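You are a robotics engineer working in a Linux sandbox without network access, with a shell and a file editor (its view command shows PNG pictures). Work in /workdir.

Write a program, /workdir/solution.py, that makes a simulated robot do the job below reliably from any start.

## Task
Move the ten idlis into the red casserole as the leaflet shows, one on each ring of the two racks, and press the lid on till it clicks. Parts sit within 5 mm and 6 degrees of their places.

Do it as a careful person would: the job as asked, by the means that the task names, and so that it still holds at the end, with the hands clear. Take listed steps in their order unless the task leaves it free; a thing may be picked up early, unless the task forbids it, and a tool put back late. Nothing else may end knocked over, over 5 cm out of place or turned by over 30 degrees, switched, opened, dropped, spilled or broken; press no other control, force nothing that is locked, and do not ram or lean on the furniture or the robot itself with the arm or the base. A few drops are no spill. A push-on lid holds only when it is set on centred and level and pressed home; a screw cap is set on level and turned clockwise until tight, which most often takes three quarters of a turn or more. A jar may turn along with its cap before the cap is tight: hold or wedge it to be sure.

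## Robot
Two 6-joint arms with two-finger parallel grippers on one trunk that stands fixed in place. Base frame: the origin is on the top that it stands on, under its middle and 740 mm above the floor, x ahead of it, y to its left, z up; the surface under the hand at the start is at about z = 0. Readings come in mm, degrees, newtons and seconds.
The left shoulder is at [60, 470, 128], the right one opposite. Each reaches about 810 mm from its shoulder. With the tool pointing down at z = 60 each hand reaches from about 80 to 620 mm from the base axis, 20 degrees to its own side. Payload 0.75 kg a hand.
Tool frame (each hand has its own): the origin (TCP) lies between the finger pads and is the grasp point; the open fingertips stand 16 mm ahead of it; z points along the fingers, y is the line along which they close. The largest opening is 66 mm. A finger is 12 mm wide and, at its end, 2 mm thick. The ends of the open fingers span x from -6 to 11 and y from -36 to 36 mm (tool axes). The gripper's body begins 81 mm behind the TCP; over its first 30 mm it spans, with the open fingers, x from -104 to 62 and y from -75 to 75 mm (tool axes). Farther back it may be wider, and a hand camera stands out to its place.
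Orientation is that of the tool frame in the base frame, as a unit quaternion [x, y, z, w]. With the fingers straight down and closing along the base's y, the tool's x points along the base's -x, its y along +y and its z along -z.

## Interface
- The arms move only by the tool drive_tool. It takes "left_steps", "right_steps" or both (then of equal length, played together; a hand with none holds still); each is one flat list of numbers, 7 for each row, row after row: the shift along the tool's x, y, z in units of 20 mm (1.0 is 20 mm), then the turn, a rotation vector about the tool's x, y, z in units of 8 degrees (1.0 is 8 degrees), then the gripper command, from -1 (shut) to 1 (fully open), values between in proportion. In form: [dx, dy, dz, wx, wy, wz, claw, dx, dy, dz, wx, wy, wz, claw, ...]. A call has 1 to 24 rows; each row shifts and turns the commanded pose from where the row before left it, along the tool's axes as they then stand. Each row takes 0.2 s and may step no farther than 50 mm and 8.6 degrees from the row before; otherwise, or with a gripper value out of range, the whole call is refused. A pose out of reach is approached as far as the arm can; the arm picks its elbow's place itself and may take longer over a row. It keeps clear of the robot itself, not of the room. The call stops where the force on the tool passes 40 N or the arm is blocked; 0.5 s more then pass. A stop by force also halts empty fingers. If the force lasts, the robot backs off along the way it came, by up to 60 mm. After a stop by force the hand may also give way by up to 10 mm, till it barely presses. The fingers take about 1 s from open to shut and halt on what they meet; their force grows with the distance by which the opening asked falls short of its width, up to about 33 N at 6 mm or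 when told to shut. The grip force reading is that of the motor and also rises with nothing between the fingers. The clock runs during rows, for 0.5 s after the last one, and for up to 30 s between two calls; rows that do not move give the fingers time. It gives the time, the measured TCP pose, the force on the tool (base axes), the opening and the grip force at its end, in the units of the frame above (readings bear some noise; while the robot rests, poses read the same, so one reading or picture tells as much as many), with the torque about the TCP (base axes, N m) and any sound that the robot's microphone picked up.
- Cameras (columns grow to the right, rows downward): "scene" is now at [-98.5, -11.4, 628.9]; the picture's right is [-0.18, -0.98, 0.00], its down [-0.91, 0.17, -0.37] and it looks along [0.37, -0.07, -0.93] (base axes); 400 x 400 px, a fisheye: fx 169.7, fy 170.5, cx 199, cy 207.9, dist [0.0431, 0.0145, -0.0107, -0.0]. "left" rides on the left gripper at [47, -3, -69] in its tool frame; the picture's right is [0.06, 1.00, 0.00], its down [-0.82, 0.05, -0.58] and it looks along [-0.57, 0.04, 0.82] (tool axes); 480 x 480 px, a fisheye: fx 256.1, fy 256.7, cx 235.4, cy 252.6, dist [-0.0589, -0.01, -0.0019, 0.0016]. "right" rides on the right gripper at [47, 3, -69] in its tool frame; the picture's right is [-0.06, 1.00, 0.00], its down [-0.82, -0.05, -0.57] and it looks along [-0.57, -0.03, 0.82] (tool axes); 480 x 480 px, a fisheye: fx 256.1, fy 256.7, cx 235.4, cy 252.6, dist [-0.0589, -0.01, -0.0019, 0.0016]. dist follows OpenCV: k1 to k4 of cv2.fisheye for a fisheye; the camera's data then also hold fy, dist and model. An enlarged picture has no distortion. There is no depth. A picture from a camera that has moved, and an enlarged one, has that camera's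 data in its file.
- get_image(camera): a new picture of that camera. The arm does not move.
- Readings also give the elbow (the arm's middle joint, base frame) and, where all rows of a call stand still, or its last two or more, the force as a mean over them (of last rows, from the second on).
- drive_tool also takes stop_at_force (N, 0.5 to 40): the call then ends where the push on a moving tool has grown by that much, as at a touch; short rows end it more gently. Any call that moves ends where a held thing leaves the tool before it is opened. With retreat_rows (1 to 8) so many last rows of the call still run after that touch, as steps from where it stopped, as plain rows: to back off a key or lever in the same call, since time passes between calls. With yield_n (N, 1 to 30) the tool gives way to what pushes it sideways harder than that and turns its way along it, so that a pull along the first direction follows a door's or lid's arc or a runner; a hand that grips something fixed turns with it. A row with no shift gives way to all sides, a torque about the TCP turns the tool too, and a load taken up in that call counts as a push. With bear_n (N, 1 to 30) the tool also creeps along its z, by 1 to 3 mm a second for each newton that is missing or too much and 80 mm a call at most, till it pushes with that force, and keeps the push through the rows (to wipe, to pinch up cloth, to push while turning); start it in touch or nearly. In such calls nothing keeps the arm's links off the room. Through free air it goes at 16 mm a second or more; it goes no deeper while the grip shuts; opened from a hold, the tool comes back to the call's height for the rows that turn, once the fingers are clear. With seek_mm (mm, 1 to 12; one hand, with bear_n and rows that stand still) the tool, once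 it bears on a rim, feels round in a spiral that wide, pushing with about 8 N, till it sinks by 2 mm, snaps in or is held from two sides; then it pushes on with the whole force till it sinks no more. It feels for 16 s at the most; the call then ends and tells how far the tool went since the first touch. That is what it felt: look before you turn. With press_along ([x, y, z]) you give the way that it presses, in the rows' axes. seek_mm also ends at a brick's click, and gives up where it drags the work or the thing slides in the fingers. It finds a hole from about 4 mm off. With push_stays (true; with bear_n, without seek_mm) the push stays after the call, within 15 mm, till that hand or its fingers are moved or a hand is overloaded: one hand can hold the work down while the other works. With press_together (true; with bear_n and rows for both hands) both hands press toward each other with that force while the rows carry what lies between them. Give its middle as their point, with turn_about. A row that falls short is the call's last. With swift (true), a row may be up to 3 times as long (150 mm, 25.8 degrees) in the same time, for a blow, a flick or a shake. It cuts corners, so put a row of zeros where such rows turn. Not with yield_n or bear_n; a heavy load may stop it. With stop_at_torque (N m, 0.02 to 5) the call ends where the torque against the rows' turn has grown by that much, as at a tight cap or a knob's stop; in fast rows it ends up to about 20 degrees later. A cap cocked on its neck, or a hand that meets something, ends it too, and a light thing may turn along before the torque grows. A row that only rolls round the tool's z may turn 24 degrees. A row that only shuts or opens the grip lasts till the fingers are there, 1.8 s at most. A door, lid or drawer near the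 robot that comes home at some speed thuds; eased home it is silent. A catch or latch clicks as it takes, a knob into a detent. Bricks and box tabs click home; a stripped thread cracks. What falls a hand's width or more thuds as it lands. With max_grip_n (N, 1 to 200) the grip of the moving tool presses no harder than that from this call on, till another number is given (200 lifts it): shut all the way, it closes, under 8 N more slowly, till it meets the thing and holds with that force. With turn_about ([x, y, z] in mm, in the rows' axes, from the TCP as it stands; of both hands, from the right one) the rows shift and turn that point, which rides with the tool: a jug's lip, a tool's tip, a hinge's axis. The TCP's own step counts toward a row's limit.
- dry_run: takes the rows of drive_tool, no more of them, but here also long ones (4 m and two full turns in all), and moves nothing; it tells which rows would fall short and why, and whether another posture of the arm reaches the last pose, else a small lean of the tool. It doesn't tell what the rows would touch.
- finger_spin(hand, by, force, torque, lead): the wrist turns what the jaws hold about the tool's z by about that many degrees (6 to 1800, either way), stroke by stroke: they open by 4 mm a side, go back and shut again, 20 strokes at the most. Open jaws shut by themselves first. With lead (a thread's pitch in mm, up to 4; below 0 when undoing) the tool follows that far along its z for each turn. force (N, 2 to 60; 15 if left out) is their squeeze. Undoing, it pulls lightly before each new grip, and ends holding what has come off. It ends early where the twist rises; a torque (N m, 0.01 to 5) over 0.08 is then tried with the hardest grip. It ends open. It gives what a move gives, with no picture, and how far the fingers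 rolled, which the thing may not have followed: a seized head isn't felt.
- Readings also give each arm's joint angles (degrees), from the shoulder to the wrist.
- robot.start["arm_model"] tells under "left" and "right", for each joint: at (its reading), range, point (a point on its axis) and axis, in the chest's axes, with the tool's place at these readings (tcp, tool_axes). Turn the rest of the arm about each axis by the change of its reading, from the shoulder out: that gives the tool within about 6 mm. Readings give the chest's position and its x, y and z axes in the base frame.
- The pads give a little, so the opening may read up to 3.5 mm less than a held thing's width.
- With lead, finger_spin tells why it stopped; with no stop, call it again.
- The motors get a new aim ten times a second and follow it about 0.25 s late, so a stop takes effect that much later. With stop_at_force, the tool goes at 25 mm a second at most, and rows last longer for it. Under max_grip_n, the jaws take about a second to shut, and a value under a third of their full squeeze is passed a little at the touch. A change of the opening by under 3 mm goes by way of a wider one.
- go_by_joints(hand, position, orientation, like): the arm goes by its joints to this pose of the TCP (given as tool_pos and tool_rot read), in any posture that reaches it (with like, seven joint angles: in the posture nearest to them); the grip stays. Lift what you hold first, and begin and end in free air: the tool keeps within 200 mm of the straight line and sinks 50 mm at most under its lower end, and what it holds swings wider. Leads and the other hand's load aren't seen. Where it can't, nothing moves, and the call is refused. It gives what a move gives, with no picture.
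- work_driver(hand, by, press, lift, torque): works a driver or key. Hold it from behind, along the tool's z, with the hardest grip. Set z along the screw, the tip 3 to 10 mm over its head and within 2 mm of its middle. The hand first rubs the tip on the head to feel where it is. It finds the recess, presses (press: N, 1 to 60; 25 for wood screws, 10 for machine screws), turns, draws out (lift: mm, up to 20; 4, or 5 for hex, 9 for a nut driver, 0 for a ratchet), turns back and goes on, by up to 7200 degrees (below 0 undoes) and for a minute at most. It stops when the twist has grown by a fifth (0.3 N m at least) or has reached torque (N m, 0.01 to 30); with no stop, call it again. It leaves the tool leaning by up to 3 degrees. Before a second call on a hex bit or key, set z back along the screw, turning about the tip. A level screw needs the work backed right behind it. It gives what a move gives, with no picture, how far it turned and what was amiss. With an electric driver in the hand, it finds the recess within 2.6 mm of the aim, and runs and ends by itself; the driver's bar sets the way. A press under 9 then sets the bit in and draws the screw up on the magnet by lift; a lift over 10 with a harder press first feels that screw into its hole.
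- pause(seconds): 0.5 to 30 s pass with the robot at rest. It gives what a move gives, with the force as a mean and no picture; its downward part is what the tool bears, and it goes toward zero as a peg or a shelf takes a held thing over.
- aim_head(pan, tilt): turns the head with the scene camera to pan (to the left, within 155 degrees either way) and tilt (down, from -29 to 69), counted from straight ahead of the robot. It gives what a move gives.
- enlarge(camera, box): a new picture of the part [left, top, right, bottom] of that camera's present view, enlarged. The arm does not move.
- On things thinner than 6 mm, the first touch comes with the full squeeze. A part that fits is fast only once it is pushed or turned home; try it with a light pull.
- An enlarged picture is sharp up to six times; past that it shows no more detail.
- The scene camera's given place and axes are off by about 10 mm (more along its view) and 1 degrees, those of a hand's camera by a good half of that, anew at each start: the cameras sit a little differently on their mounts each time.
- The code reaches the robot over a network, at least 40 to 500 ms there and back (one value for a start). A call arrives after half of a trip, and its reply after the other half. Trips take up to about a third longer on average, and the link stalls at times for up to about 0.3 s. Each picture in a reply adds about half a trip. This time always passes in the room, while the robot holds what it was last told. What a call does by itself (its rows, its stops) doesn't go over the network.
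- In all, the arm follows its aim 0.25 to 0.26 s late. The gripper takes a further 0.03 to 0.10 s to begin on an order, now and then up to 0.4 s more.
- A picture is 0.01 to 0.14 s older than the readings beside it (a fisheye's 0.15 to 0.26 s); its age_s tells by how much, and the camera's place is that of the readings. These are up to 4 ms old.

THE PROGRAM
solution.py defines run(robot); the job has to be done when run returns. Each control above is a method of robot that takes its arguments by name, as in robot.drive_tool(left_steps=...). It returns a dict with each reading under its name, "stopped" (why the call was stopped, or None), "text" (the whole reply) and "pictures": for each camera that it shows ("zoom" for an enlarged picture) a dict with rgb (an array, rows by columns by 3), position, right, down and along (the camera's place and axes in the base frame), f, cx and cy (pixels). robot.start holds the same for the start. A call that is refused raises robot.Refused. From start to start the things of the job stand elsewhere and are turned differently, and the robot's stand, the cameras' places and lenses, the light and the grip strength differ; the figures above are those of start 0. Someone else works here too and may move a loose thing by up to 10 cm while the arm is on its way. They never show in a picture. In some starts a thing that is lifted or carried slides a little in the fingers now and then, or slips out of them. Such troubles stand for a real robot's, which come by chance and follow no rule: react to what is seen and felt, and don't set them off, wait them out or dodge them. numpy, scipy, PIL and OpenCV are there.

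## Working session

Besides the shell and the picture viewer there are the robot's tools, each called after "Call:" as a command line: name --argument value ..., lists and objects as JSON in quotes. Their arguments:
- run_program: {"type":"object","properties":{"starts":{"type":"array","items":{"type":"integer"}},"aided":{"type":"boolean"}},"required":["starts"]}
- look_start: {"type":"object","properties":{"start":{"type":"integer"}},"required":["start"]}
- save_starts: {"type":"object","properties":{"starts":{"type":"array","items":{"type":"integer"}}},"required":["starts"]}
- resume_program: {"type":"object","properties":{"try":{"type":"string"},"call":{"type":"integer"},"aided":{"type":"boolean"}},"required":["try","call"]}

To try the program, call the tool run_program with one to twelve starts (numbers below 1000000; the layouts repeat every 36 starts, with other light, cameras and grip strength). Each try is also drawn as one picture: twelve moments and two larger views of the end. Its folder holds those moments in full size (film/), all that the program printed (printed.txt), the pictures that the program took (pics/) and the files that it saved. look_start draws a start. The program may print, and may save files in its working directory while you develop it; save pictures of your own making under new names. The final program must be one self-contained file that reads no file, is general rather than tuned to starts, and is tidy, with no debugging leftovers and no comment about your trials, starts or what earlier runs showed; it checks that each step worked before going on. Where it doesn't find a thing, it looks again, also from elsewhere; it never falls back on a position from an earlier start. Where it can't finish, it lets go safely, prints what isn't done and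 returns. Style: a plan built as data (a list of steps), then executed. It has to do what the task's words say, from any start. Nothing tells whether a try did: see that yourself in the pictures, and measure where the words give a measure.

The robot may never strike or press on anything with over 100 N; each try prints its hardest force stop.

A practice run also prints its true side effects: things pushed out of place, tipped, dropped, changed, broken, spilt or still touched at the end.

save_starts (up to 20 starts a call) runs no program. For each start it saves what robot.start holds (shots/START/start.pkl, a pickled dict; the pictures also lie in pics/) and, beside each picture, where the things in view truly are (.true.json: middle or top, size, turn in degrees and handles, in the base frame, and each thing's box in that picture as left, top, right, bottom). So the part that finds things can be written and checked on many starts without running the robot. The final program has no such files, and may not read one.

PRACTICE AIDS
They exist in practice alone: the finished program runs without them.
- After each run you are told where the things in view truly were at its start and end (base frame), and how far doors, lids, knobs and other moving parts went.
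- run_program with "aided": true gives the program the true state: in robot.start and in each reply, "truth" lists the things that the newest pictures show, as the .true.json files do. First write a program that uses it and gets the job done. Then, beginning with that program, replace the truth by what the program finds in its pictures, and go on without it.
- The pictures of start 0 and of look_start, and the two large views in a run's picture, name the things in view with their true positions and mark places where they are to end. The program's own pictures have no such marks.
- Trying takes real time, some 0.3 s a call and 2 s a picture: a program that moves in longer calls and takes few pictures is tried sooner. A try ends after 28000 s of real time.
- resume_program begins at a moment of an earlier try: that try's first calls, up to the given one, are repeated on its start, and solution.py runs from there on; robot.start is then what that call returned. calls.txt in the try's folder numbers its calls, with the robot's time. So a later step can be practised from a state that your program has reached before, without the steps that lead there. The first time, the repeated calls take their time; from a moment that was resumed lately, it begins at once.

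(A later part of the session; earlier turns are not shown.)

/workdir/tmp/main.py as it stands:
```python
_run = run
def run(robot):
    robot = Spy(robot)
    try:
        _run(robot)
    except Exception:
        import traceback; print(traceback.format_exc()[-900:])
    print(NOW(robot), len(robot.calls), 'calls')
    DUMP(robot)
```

```bash
cd /workdir && ./build.sh tmp/main.py && cat build.sh && wc -l src/*.py && cat src/geo.py src/kinds.py src/view.py src/hand.py
```

```text
#!/bin/sh
cd /workdir && cat src/geo.py src/kinds.py src/view.py src/hand.py src/sight.py src/calib.py src/world.py src/plan.py src/job.py > tmp/core.py && cat tmp/core.py tmp/dbg.py > tmp/lib.py && cat tmp/lib.py "$1" > solution.py
   69 src/calib.py
  155 src/geo.py
  159 src/hand.py
  436 src/job.py
   52 src/kinds.py
  117 src/plan.py
  152 src/sight.py
  253 src/view.py
  260 src/world.py
 1653 total
import copy
import itertools
from collections import Counter
from dataclasses import dataclass
from typing import Callable, NamedTuple

import cv2
import numpy as np
from scipy import ndimage, spatial
from scipy.spatial.transform import Rotation


class Trouble(Exception):
    """A step did not work out; the message says what was seen or felt."""


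# ---------------------------------------------------------------- geometry

def turn(axis, degrees):
    angle = np.radians(degrees)
    i = "xyz".index(axis)
    j, k = (i + 1) % 3, (i + 2) % 3
    axes = np.zeros(np.shape(angle) + (3, 3))
    axes[..., i, i] = 1
    axes[..., j, j] = axes[..., k, k] = np.cos(angle)
    axes[..., k, j], axes[..., j, k] = np.sin(angle), -np.sin(angle)
    return axes


def frame(place=(0, 0, 0), axes=np.eye(3)):
    pose = np.zeros(np.broadcast_shapes(np.shape(place)[:-1], np.shape(axes)[:-2]) + (4, 4))
    pose[..., :3, :3], pose[..., :3, 3], pose[..., 3, 3] = axes, place, 1
    return pose


def carry(pose, points):
    return np.asarray(points, float) @ pose[:3, :3].T + pose[:3, 3]


def nudged(pose, change):
    """The pose shifted by change[:3] (mm) and turned about its origin by change[3:] (degrees)."""
    spin = cv2.Rodrigues(np.radians(np.asarray(change[3:], float)))[0]
    return frame(pose[:3, 3] + change[:3], spin @ pose[:3, :3])


def raised(pose, height):
    return frame([0, 0, height]) @ pose


def change_between(old, new):
    spin = Rotation.from_matrix(new[..., :3, :3] @ np.swapaxes(old[..., :3, :3], -1, -2))
    return np.concatenate([new[..., :3, 3] - old[..., :3, 3], spin.as_rotvec(degrees=True)], axis=-1)


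def tilt_of(pose):
    return np.degrees(np.arccos(min(abs(pose[2, 2]), 1)))


def heading_of(pose):
    return np.degrees(np.arctan2(-pose[0, 1], pose[1, 1]))


def level(pose, height):
    """The pose set upright at a height."""
    return frame([*pose[:2, 3], height], turn("z", heading_of(pose)))


def apart(first, second):
    """The level distance between two poses."""
    return np.hypot(*(first[:2, 3] - second[:2, 3]))


def circle(radius, z=0.0, count=120):
    angle = np.arange(count) * 2 * np.pi / count
    return np.c_[radius * np.cos(angle), radius * np.sin(angle), np.full(count, float(z))]


def unit(vectors):
    return vectors / (np.linalg.norm(vectors, axis=-1, keepdims=True) + 1e-12)


def wrap(degrees, period=360):
    return (degrees + period / 2) % period - period / 2


def trust(misses, noise):
    """Weights for a least-squares fit that pays little heed to outliers."""
    return 1 / (noise**2 + misses**2 / 4)


# ---------------------------------------------------------------- the arms' build

SHOULDER = {"left": np.array([60.0, 470.0, 128.0]), "right": np.array([60.0, -470.0, 128.0])}
UPPER_ARM, UPPER_ARM_SLANT, FOREARM, HAND_LENGTH = 305.9, 11.3, 300.0, 199.7


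def tool_axes(yaw, pitch=0.0):
    """Fingers down, then leaning by pitch away from the hand camera, then turned by yaw."""
    return turn("z", yaw) @ turn("y", 180 - pitch)


def bearing(side, place):
    x, y = place[:2] - SHOULDER[side][:2]
    return np.degrees(np.arctan2(y, x))


def joints_for(side, pose):
    """Swing, lift, elbow, roll, bend and spin for a tool pose, or for a stack of them."""
    wrist = pose[..., :3, 3] - HAND_LENGTH * pose[..., :3, 2] - SHOULDER[side]
    span = np.clip(np.linalg.norm(wrist, axis=-1), 10, UPPER_ARM + FOREARM - 1e-3)
    swing = np.degrees(np.arctan2(wrist[..., 1], wrist[..., 0]))
    lean = np.degrees(np.arctan2(np.hypot(wrist[..., 0], wrist[..., 1]), wrist[..., 2]))
    upper = lean - np.degrees(np.arccos((UPPER_ARM**2 + span**2 - FOREARM**2) / (2 * UPPER_ARM * span)))
    fore = lean + np.degrees(np.arccos((FOREARM**2 + span**2 - UPPER_ARM**2) / (2 * FOREARM * span)))
    rest = turn("y", -fore) @ turn("z", -swing) @ pose[..., :3, :3]
    roll = np.degrees(np.arctan2(rest[..., 1, 2], rest[..., 0, 2]))
    bend = np.degrees(np.arccos(np.clip(rest[..., 2, 2], -1, 1)))
    spin = np.degrees(np.arctan2(rest[..., 2, 1], -rest[..., 2, 0]))
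    lift = upper - UPPER_ARM_SLANT
    return np.stack([swing, lift, fore - lift, roll, bend, spin], axis=-1)


def pose_for(side, joints):
    swing, lift, elbow, roll, bend, spin = np.moveaxis(joints, -1, 0)
    upper = turn("z", swing) @ turn("y", lift + UPPER_ARM_SLANT)
    fore = turn("z", swing) @ turn("y", lift + elbow)
    axes = fore @ turn("z", roll) @ turn("y", bend) @ turn("z", spin)
    return frame(SHOULDER[side] + UPPER_ARM * upper[..., 2] + FOREARM * fore[..., 2] + HAND_LENGTH * axes[..., 2], axes)


def sweep(side, start, end, step=35.0):
    """Poses from start to end that circle the shoulder and keep the tool's lean while it turns."""
    def polar(pose):
        swing, yaw = bearing(side, pose[:3, 3]), heading_of(pose)
        lean = Rotation.from_matrix(tool_axes(yaw).T @ pose[:3, :3]).as_rotvec()
        return np.r_[np.hypot(*(pose[:2, 3] - SHOULDER[side][:2])), swing, pose[2, 3], wrap(yaw - swing), lean]

    def between(count):
        radius, swing, z, yaw, *lean = np.linspace(polar(start), polar(end), count + 1).T
        level = SHOULDER[side][:2] + radius[:, None] * turn("z", swing)[:, :2, 0]
        return frame(np.c_[level, z], tool_axes(swing + yaw) @ Rotation.from_rotvec(np.transpose(lean)).as_matrix())

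    sketch = between(8)
    changes = change_between(sketch[:-1], sketch[1:])
    rows = max(np.linalg.norm(changes[:, :3], axis=1).max() / step, np.linalg.norm(changes[:, 3:], axis=1).max() / 7)
    return between(max(1, int(np.ceil(8 * rows))))[1:]


def finger_points(opening):
    """Points on the edges of the two fingers, in the tool frame; one set for each finger."""
    tip = np.array([[x, y, 16] for x in (-1, 4, 9) for y in (0, 2)], float)
    root = np.array([[x, y, -38] for x in (-26, 3, 31) for y in (0, 28)], float)
    rising = [tip + (root - tip) * part for part in (0, 0.07, 0.15, 0.25, 0.37, 0.5, 0.66, 0.83, 1)]
    finger = np.vstack(rising + [root - [0, 0, back] for back in (11, 22, 33)]) + [0, opening / 2, 0]
    return finger, finger * [1, -1, 1]


# ---------------------------------------------------------------- the things of the job

BRIGHT, RED, PALE = (0.7, 0.3, 0.0), (1.0, -1.0, 0.0), (-1.0, 1.0, 0.0)


@dataclass(eq=False)
class Kind:
    """A round thing. Its frame lies in the middle of its foot; lengths are in mm."""
    name: str
    profile: list      # (radius, height) of the edges that form its outline; the widest comes first
    tint: tuple        # the mix of red, green and blue that falls across that outline
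    solids: list       # (inner radius, outer radius, bottom, top) of the rings that it fills
    grasp_height: float = 0.0
    grasp_width: float = 0.0
    grip_force: float = 0.0

    def __post_init__(self):
        self.radius = max(solid[1] for solid in self.solids)
        self.outline = np.vstack([circle(radius, z, 96) for radius, z in self.profile])
        self.hull = np.vstack([circle(outer, z, 8 + int(outer / 3)) for _, outer, *ends in self.solids for z in ends])
        self.grasp_point = np.array([0, 0, self.grasp_height])


@dataclass(eq=False)
class Thing:
    kind: Kind
    pose: np.ndarray

    @property
    def name(self):
        return self.kind.name


IDLI_PROFILE = [(27.1 * np.cos(angle), 12 + 12.5 * np.sin(angle))
                for angle in np.radians([0, -12, 12, -25, 25, -40, 40, -55, 55, -70, 70])]
IDLI = Kind("idli", IDLI_PROFILE, BRIGHT, [(0, 26.5, 6, 18), (0, 18, 0, 24)], 12, 52, 10)
SMALL_RACK = Kind("small rack", [(100.8, 3.7)], BRIGHT, [(0, 100.5, 0, 0), (0, 9, 0, 31)], 18, 16, 200)
LARGE_RACK = Kind("large rack", [(109.7, 3.5)], BRIGHT, [(0, 109.5, 0, 0), (0, 9, 0, 31)], 18, 16, 200)
LID = Kind("lid", [(121.3, 12), (121.3, 14)], RED, [(0, 122, 10, 16), (0, 112, 0, 20), (0, 60, 0, 28), (0, 21, 0, 54)],
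           46, 40, 200)
CASSEROLE = Kind("casserole", [(112.6, 86)], PALE, [(113, 122, 0, 90), (104, 122, 0, 48), (0, 122, 0, 2)])
PLATE = Kind("steamer plate", [(96, 5)], BRIGHT, [(0, 97, 0, 9.5), (0, 10, 0, 34)])
RACKS = (SMALL_RACK, LARGE_RACK)
COUNTS = {CASSEROLE: 1, LID: 1, SMALL_RACK: 1, LARGE_RACK: 1, PLATE: 2, IDLI: 10}

RACK_THICKNESS = 4.7
RINGS = circle(63.0, RACK_THICKNESS, 5)
RING_HOLES = np.vstack([circle(7, count=5), circle(15, count=10), circle(23, count=15)])
HOLES = (RINGS[:, None] + RING_HOLES).reshape(-1, 3)
SEAT_HEIGHT = {SMALL_RACK: 10.0, LARGE_RACK: 46.0, LID: 82.0}


# ---------------------------------------------------------------- pictures

class View:
    """A picture with its lens and the camera's pose (right, down, along) in the base frame."""

    def __init__(self, picture, camera=None):
        rgb = np.asarray(picture["rgb"], np.float32)
        self.rgb = rgb * np.float32(200 / max(np.percentile(rgb[..., 0], 98), 120))
        self.clear = np.ones(rgb.shape[:2], np.float32)
        axes = np.array([picture["right"], picture["down"], picture["along"]], float).T
        self.camera, self.reported = camera, frame(picture["position"], Rotation.from_matrix(axes).as_matrix())
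        self.pose = camera.true_camera(self.reported, camera.errors) if camera else self.reported
        self.focal = np.array([picture["f"], picture.get("fy", picture["f"])])
        self.middle = np.array([picture["cx"], picture["cy"]])
        self.lens = np.asarray(picture["dist"], float) if "dist" in picture else None

    @property
    def eye(self):
        return self.pose[:3, 3]

    def project(self, points):
        local = (np.asarray(points, float) - self.eye) @ self.pose[:3, :3]
        if self.lens is None:
            return local[..., :2] / np.maximum(local[..., 2:], 1e-3) * self.focal + self.middle
        aside = np.hypot(local[..., 0], local[..., 1]) + 1e-9
        angle = np.minimum(np.arctan2(aside, local[..., 2]), 1.5)
        square, (k1, k2, k3, k4) = angle**2, self.lens
        bent = angle * (1 + square * (k1 + square * (k2 + square * (k3 + square * k4))))
        return local[..., :2] * (bent / aside)[..., None] * self.focal + self.middle

    def layer(self, tint):
        return self.rgb @ np.float32(tint)

    def read(self, layer, pixels):
        grid = np.float32(pixels if pixels.ndim == 3 else pixels[None]).clip(-9, 9999)
        values = cv2.remap(layer, grid, None, cv2.INTER_LINEAR)
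        return values if pixels.ndim == 3 else values[0]

    def shows(self, pixels):
        return self.read(self.clear, pixels) > 0.99

    def hide(self, points):
        """Marks the part of the picture that a convex body with these points covers."""
        cv2.fillConvexPoly(self.clear, cv2.convexHull(self.project(points).round().astype(np.int32)), 0)

    def flat_pixels(self, pose, half, step):
        """Where a square grid in the pose's xy plane lies in the picture (rows along y), and its scale."""
        scale = np.arange(-half, half + step / 2, step)
        x, y = np.meshgrid(scale, scale)
        return self.project(carry(pose, np.dstack([x, y, np.zeros_like(x)]))), scale


class Marks(NamedTuple):
    """Points of a thing, the pixels where they show, and the direction in which each was measured."""
    points: np.ndarray
    pixels: np.ndarray
    across: np.ndarray

    def misses(self, view, pose):
        return ((view.project(carry(pose, self.points)) - self.pixels) * self.across).sum(axis=1)

    def slopes(self, view, pose):
        """How the misses change as the pose is nudged."""
        points = carry(pose, self.points)
        shifted = view.project(points + 0.1 * np.eye(3)[:, None]) - view.project(points)
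        slope = (shifted * self.across).sum(axis=2).T / 0.1
        return np.c_[slope, np.radians(np.cross(points - pose[:3, 3], slope))]


class Fit(NamedTuple):
    """A pose found in a picture; shown and matched are the shares in view and, of that, in agreement."""
    pose: np.ndarray
    marks: Marks
    shown: float
    matched: float


def solve_pose(view, pose, marks, prior, slack, noise):
    """The pose that agrees best with the marks, held near the prior within slack (mm and degrees)."""
    slopes, stiffness = marks.slopes(view, pose), 1 / np.square(slack)
    first, before, change = marks.misses(view, pose), change_between(prior, pose), np.zeros(6)
    for softness in (4, 2, 1, 1, 1, 1):
        weighted = slopes.T * trust(first + slopes @ change, softness * noise)
        change = -np.linalg.solve(weighted @ slopes + np.diag(stiffness), weighted @ first + stiffness * before)
    return nudged(pose, change)


def find_edges(view, layer, pixels, across, reach):
    """Along each direction, the steepest fall of the layer within reach: its offset and its steepness."""
    step = 0.25
    offsets = np.arange(-reach - 2, reach + 2 + step / 2, step)
    lines = pixels[:, None] + offsets[:, None] * across[:, None]
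    fall = -ndimage.gaussian_filter1d(view.read(layer, lines), 0.7 / step, axis=1, order=1) / step
    peak = (fall >= np.roll(fall, 1, 1)) & (fall > np.roll(fall, -1, 1)) & (abs(offsets) <= reach)
    fall = fall * peak * view.shows(lines)
    best = (np.sqrt(np.maximum(fall, 0)) * (1 - 0.5 * (offsets / reach)**2)).argmax(axis=1)
    return offsets[best], fall[np.arange(len(best)), best]


def fit_outline(view, kind, prior, slack, reach=6.0):
    """Follows the outline of a thing from a pose that is right within about reach."""
    layer, across, pose = view.layer(kind.tint), circle(1, count=72)[:, :2], prior
    slack = np.r_[slack[:5], 0.1]
    scale = view.focal[0] / np.linalg.norm(prior[:3, 3] - view.eye)
    for width in np.maximum(scale * reach * np.array([1, 0.6, 0.3, 0, 0]), 2.0):
        outline = view.project(carry(pose, kind.outline))
        farthest = (outline @ across.T).argmax(axis=0)
        pixels = outline[farthest]
        offset, fall = find_edges(view, layer, pixels, across, width)
        shown = view.shows(pixels + 2 * across) & view.shows(pixels - 2 * across)
        good = shown & (fall > 2.5)
        marks = Marks(kind.outline[farthest][good], (pixels + offset[:, None] * across)[good], across[good])
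        if good.sum() < 12:
            return Fit(prior, marks, shown.mean(), 0.0)
        pose = solve_pose(view, pose, marks, prior, slack, max(0.6, width / 4))
    close = abs(marks.misses(view, pose)) < max(0.8, 0.6 * scale)
    return Fit(pose, marks, shown.mean(), close.sum() / shown.sum())


def find_round(view, kind, around, half, count):
    """Up to count poses near another, in its plane, where the picture shows a ring like this kind's outline."""
    radius, height = kind.profile[0]
    step = max(1.0, half / 250, radius / 60)
< truncated lines 346-353 >
...ack(np.mgrid[-side:side + 1, -side:side + 1][::-1]) * step
    length = np.linalg.norm(spokes, axis=2)
    score = 0
    for grown in (0.95, 1.0, 1.05, 1.1):
        band = np.exp(-((length - grown * radius) / step)**2 / 4)
        kernel = (-unit(spokes) * (band / band.sum())[..., None]).astype(np.float32)
        score = np.maximum(score, sum(cv2.filter2D(slope[..., i], -1, kernel[..., i]) for i in range(2)))
    score[np.hypot(*np.meshgrid(scale, scale)) > half] = 0
    size = int(radius / step) | 1
    row, column = np.nonzero((score == cv2.dilate(score, np.ones((size, size)))) & (score > 0.12))
    best = np.argsort(-score[row, column])[:count]
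    return [around @ frame([scale[column[i]], scale[row[i]], 0]) for i in best]


def colours_on(view, pose, points):
    pixels = view.project(carry(pose, points))
    return view.read(view.rgb, pixels)[view.shows(pixels)]


def redness(colours):
    return (colours[:, 0] - colours[:, 1]) / (colours[:, 0] + colours[:, 1] + 16)


# ---------------------------------------------------------------- racks

def find_holes(view, pose, half):
    """Small dark spots in the pose's plane, as points of that plane."""
    step = 0.5
    pixels, scale = view.flat_pixels(pose, half, step)
    grey = np.log(view.read(view.rgb.mean(axis=2), pixels) + 8)
    fine = cv2.GaussianBlur(grey, (0, 0), 0.7 / step)
    around = cv2.morphologyEx(fine, cv2.MORPH_CLOSE, cv2.getStructuringElement(cv2.MORPH_ELLIPSE, (11, 11)))
    bend = cv2.GaussianBlur(grey, (0, 0), 1.1 / step)
    xx, yy, xy = (cv2.Sobel(bend, cv2.CV_32F, *order) for order in ((2, 0), (0, 2), (1, 1)))
    spot = (xx + yy) / 2 - np.hypot((xx - yy) / 2, xy)
    peaks = (spot == cv2.dilate(spot, np.ones((9, 9)))) & (spot > 0.012) & (around - fine > 0.08) & (around > 3.6)
    peaks[[0, -1]] = peaks[:, [0, -1]] = False
    row, column = np.nonzero(peaks)

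    def between(before, after):
        return (after - before) / (2 * (2 * spot[row, column] - before - after) + 1e-9)

    x = scale[column] + step * between(spot[row, column - 1], spot[row, column + 1])
    y = scale[row] + step * between(spot[row - 1, column], spot[row + 1, column])
    return np.c_[x, y, np.zeros_like(x)]


def guess_holes(holes, half, reach):
    """Lays the pattern of five rings over the spots; gives its shift and where each of its holes should be."""
    size = 2 * int(half) + 1
    votes = np.histogram2d(holes[:, 1], holes[:, 0], size, [[-size / 2, size / 2]] * 2)[0].astype(np.float32)
    radius = np.hypot(*np.mgrid[-28:29, -28:29])
    bands = [sum(np.exp(-(radius - r * grow)**2 / 2) for r in (7, 15, 23)) for grow in (0.94, 1.0, 1.06)]
    ring = np.max([cv2.filter2D(votes, -1, (band - 0.45 * (radius < 28)).astype(np.float32)) for band in bands], 0)
    near = cv2.dilate(np.maximum(ring, 0)**2, np.ones((9, 9)))
    allowed = np.hypot(*(np.mgrid[:size, :size] - size // 2)) <= reach
    best = (-1,)
    for yaw in range(-36, 36, 3):
        middles = RINGS @ turn("z", yaw).T
        total = sum(np.roll(near, (-round(y), -round(x)), (0, 1)) for x, y, _ in middles)
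        total = cv2.GaussianBlur(total, (0, 0), 2.5) * allowed
        row, column = np.unravel_index(total.argmax(), total.shape)
        best = max(best, (total[row, column], yaw, column, row))
    _, yaw, column, row = best
    middles = RINGS @ turn("z", yaw).T + [column, row, -RACK_THICKNESS]
    for middle in middles:
        left, top = np.clip(np.round(middle[:2]).astype(int) - 7, 0, size - 15)
        patch = ring[top:top + 15, left:left + 15]
        if patch.max() > 4:
            middle[:2] = np.add([left, top], np.unravel_index(patch.argmax(), patch.shape)[::-1])
    guess = (middles[:, None] + RING_HOLES @ turn("z", yaw).T).reshape(-1, 3) - [size // 2, size // 2, 0]
    return frame([column - size // 2, row - size // 2, 0], turn("z", yaw)), guess


def shift_holes(tree):
    """Slides the pattern a little to where most of its holes have a spot; gives the same as guess_holes."""
    shifts = np.mgrid[-7:7.1:1.0, -7:7.1:1.0, 0:1].reshape(3, -1).T
    guesses = HOLES * [1, 1, 0] + shifts[:, None]
    best = np.exp(-tree.query(guesses, distance_upper_bound=3)[0]**2 / 2).sum(axis=1).argmax()
    return frame(shifts[best]), guesses[best]


def fit_rack(view, prior, slack, reach=0):
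    """A rack's pose from its holes. With reach it is sought that far around and at any turn; else followed."""
    half, face = 100 + reach, prior @ frame([0, 0, RACK_THICKNESS])
    spots = find_holes(view, face, half)
    if len(spots) < 6:
        return Fit(prior, None, 0.0, 0.0)
    tree, pixels = spatial.cKDTree(spots), view.project(carry(face, spots))
    shift, guess = guess_holes(spots, half, reach) if reach else shift_holes(tree)
    pose = anchor = prior @ shift
    for gate, noise in ((3.5, 1.5), (2.5, 0.7), (1.5, 0.4), (1.2, 0.4)):
        distance, nearest = tree.query(guess)
        hit = distance < gate
        if hit.sum() < 6:
            return Fit(prior, None, 0.0, 0.0)
        marks = Marks(np.repeat(HOLES[hit], 2, 0), np.repeat(pixels[nearest[hit]], 2, 0),
                      np.tile(np.eye(2), (hit.sum(), 1)))
        pose = solve_pose(view, pose, marks, anchor, slack, noise)
        rays = (carry(pose, HOLES) - view.eye) @ face[:3, :3]
        eye = (view.eye - face[:3, 3]) @ face[:3, :3]
        guess = eye - rays * eye[2] / rays[:, 2:]
    shown = view.shows(view.project(carry(pose, HOLES)))
    return Fit(pose, marks, shown.mean(), (hit & shown).sum() / max(shown.sum(), 1))


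def bare_rings(fit):
    """The numbers of the rings whose holes a rack's fit has found."""
    points = fit.marks.points[::2] if fit.marks else np.zeros((0, 3))
    return [number for number, ring in enumerate(RINGS) if (np.linalg.norm(points - ring, axis=1) < 30).sum() >= 14]


def follow(view, kind, prior, slack):
    """The pose of a thing that should be within a few mm of the prior, or None if the picture shows otherwise."""
    if kind in RACKS:
        fit = fit_rack(view, prior, slack)
        LOG("   follow", kind.name, round(fit.shown * fit.matched * 150), bare_rings(fit), change_between(prior, fit.pose))
        return fit.pose if bare_rings(fit) else None
    fit = fit_outline(view, kind, prior, slack)
    LOG("   follow", kind.name, round(fit.shown, 2), round(fit.matched, 2), change_between(prior, fit.pose))
    return fit.pose if fit.matched > (0.4 if kind is IDLI else 0.6) else None


# ---------------------------------------------------------------- moving a hand

JOINT_GRAIN = np.array([0.04, 0.05, 0.06, 0.12, 0.1, 0.3])
FULL_OPENING = 66.0
FINGERTIPS = frame([4, 0, 16])
GUARD_FORCE = 18.0  # a descent ends where it meets this much


class Lag:
    """How far each joint stays behind its command: a sag, and a friction that opposes the way it last moved."""

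    def __init__(self):
        self.mean = np.zeros((6, 3))  # beyond the usual: sag, friction, and what holds only near the last place
        self.doubt = np.tile(np.diag([0.15, 0.08, 0.2])**2, (6, 1, 1))
        self.joints = np.zeros(6)

    def mix(self, joints, ways):
        return np.c_[np.ones(6), ways, np.exp(-abs(joints - self.joints) / 3)]

    def ahead(self, joints, ways):
        reach = UPPER_ARM * np.sin(np.radians(joints[1] + UPPER_ARM_SLANT)) + FOREARM * np.sin(np.radians(joints[1:3].sum()))
        sag = np.array([0, -0.15 - 0.0018 * reach, -0.6, 0, 0, 0])
        friction = np.array([0.12, 0.05 + 0.0016 * reach, 0.45, 0.1, 0.2, 0.16])
        return sag + ways * friction + (self.mix(joints, ways) * self.mean).sum(axis=1)

    def learn(self, joints, ways, lags, told):
        """Takes in the lags found after a move, for the joints that it tells of."""
        miss, fade = lags - self.ahead(joints, ways), self.mix(joints, np.ones(6))
        self.joints, self.mean = joints, self.mean * fade
        self.doubt *= fade[:, :, None] * fade[:, None]
        self.doubt[:, 2, 2] += 0.2**2 * (1 - fade[:, 2]**2)
        self.doubt += np.diag([0.01, 0.02, 0.05])**2
        mix = self.mix(joints, ways) * told[:, None]
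        spread = np.einsum("jab,jb->ja", self.doubt, mix)
        gain = spread / ((spread * mix).sum(axis=1, keepdims=True) + 0.03**2)
        self.mean += gain * miss.clip(-1, 1)[:, None]
        self.doubt -= gain[:, :, None] * spread[:, None]


class Hand:
    """One arm with its camera. Its poses are true ones: the readings, corrected by what the cameras have shown."""
    error_spread = np.array([1.5, 1, 1.5, 3, 2, 2.5, 0.4, 0.4, 0.4])

    def __init__(self, robot, side):
        self.robot, self.side = robot, side
        self.errors = np.zeros(9)   # of the six joints' readings, then of the camera's aim
        self.ways = np.zeros(6)     # the way each joint last moved
        self.lag = Lag()
        self.opening = FULL_OPENING
        self.held = self.hold = None  # the thing in the fingers and its pose in the tool frame
        self.sounds = []
        self.note(robot.start)
        self.command, self.in_step = self.reading, False  # in step: the command is known exactly
        self.mount = self.given_mount = np.linalg.inv(self.reading) @ View(robot.start["pictures"][side]).pose
        self.rest = frame(SHOULDER[side] * [1, 1, 0] + [240, 0, 240], tool_axes(0))

    def note(self, reply):
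        axes = Rotation.from_quat(reply[self.side + "_tool_rot"]).as_matrix()
        self.reading = frame(reply[self.side + "_tool_pos"], axes)
        self.width, self.posture = reply[self.side + "_grip_width"], list(reply[self.side + "_joint angles"])
        if reply.get("heard"):
            self.sounds.append(str(reply["heard"]))

    @property
    def pose(self):
        return pose_for(self.side, joints_for(self.side, self.reading) + self.errors[:6])

    def grips(self, kind):
        return -8 < self.width - kind.grasp_width < 5

    def true_mount(self, errors):
        return nudged(FINGERTIPS, np.r_[0, 0, 0, errors[6:]]) @ np.linalg.inv(FINGERTIPS) @ self.mount

    def true_camera(self, reported, errors):
        joints = joints_for(self.side, reported @ np.linalg.inv(self.given_mount))
        return pose_for(self.side, joints + errors[:6]) @ self.true_mount(errors)

    def look(self):
        view = View(self.robot.get_image(camera=self.side)["pictures"][self.side], self)
        self.place_view(view)
        return view

    def place_view(self, view):
        """Gives a view its true pose and marks what the fingers and the rim of the lens hide in it."""
        view.pose = self.true_camera(view.reported, self.errors)
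        view.tool = view.pose @ np.linalg.inv(self.true_mount(self.errors))
        rows, columns = np.indices(view.clear.shape)
        view.clear = np.float32(np.hypot(columns - view.middle[0], rows - view.middle[1]) < view.focal[0])
        for finger in finger_points(self.width - 1.5):
            view.hide(carry(view.tool, finger))

    def start_afresh(self, reading):
        """Goes by the joints to a pose in free air, so that the command is known exactly again."""
        self.note(self.robot.go_by_joints(hand=self.side, position=reading[:3, 3].tolist(), like=self.posture,
                                          orientation=Rotation.from_matrix(reading[:3, :3]).as_quat().tolist()))
        self.command, self.ways, self.in_step = reading, np.zeros(6), True

    def drive(self, commands, **options):
        """Plays poses, as the motors count them, with the present opening."""
        for first in range(0, len(commands), 24):
            chunk = np.array(commands[first:first + 24])
            before = np.concatenate([[self.command], chunk[:-1]])
            steps = change_between(before, chunk).reshape(-1, 2, 3) @ before[:, :3, :3] / [[20], [8]]
            rows = np.c_[steps.reshape(-1, 6), np.full(len(chunk), 2 * self.opening / FULL_OPENING - 1)]
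            reply = self.robot.drive_tool(**{self.side + "_steps": rows.ravel().tolist()}, **options)
            self.note(reply)
            self.command = chunk[-1]
            if reply["stopped"] or np.linalg.norm(self.command[:3, 3] - self.reading[:3, 3]) > 50:
                self.command, self.in_step = self.reading, False
                raise Trouble(f"the {self.side} arm was held up ({reply['stopped'] or 'it fell short'})")
        return reply

    def move(self, *waypoints, step=35.0, learn=True, **options):
        """Goes through the waypoints, leading each joint by its lag and resting briefly at each."""
        first, joints, commands, run = self.pose, joints_for(self.side, self.reading), [], np.zeros(6)
        for start, end in zip((first, *waypoints), waypoints):
            for aim in joints_for(self.side, sweep(self.side, start, end, step)) - self.errors[:6]:
                ways = np.where(abs(aim - joints) > JOINT_GRAIN, np.sign(aim - joints), self.ways)
                run = np.where(ways == self.ways, run, 0) + ways * (aim - joints)
                joints, self.ways = aim, ways
                commands.append(pose_for(self.side, aim + self.lag.ahead(aim, ways)))
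            commands.append(commands[-1])
        reply = self.drive([*sweep(self.side, self.command, commands[0], 45.0)[:-1], *commands], **options)
        if learn and self.in_step:
            joints = joints_for(self.side, self.reading)
            lags = joints_for(self.side, self.command) - joints
            LAGS.append((self.side, joints, self.ways, run, lags, self.lag.ahead(joints, self.ways), self.held and self.held.name, np.linalg.norm((self.pose - first)[:3, 3])))
            self.lag.learn(joints, self.ways, lags, run > JOINT_GRAIN)
        return reply

    def settle(self, target, aside):
        """Comes down to the target, ready to stop at a touch, and trims the command until the tool rests there."""
        guard = {"stop_at_force": GUARD_FORCE}
        for allowed in aside + 0.35 * np.arange(6):
            self.move(target, step=12, **guard)
            guard, miss = {}, (self.pose - target)[:3, 3]
            LOG("   settle", self.side, target[2, 3], miss)
            if np.hypot(*miss[:2]) < allowed and abs(miss[2]) < 1.5 * allowed:
                return
        raise Trouble(f"the {self.side} hand does not come to rest at its place")

    def lower(self, target, stages):
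        """Settles at each (height, tolerance) above the target. The last step may touch, so it is not trimmed."""
        for height, aside in stages:
            self.settle(raised(target, height), aside)
        self.move(target, step=4, learn=False, stop_at_force=GUARD_FORCE)
        LOG("   final", self.side, target[2, 3], (self.pose - target)[:3, 3])
        if (self.pose - target)[2, 3] > 5:
            raise Trouble(f"the {self.side} hand does not get down to its place")

    def press(self, force):
        self.in_step = False
        self.drive([self.command] * 12, bear_n=force, press_along=(-self.pose[2, :3]).tolist())

    def set_opening(self, opening, **options):
        self.opening = opening
        self.drive([self.command] * 2, **options)
```

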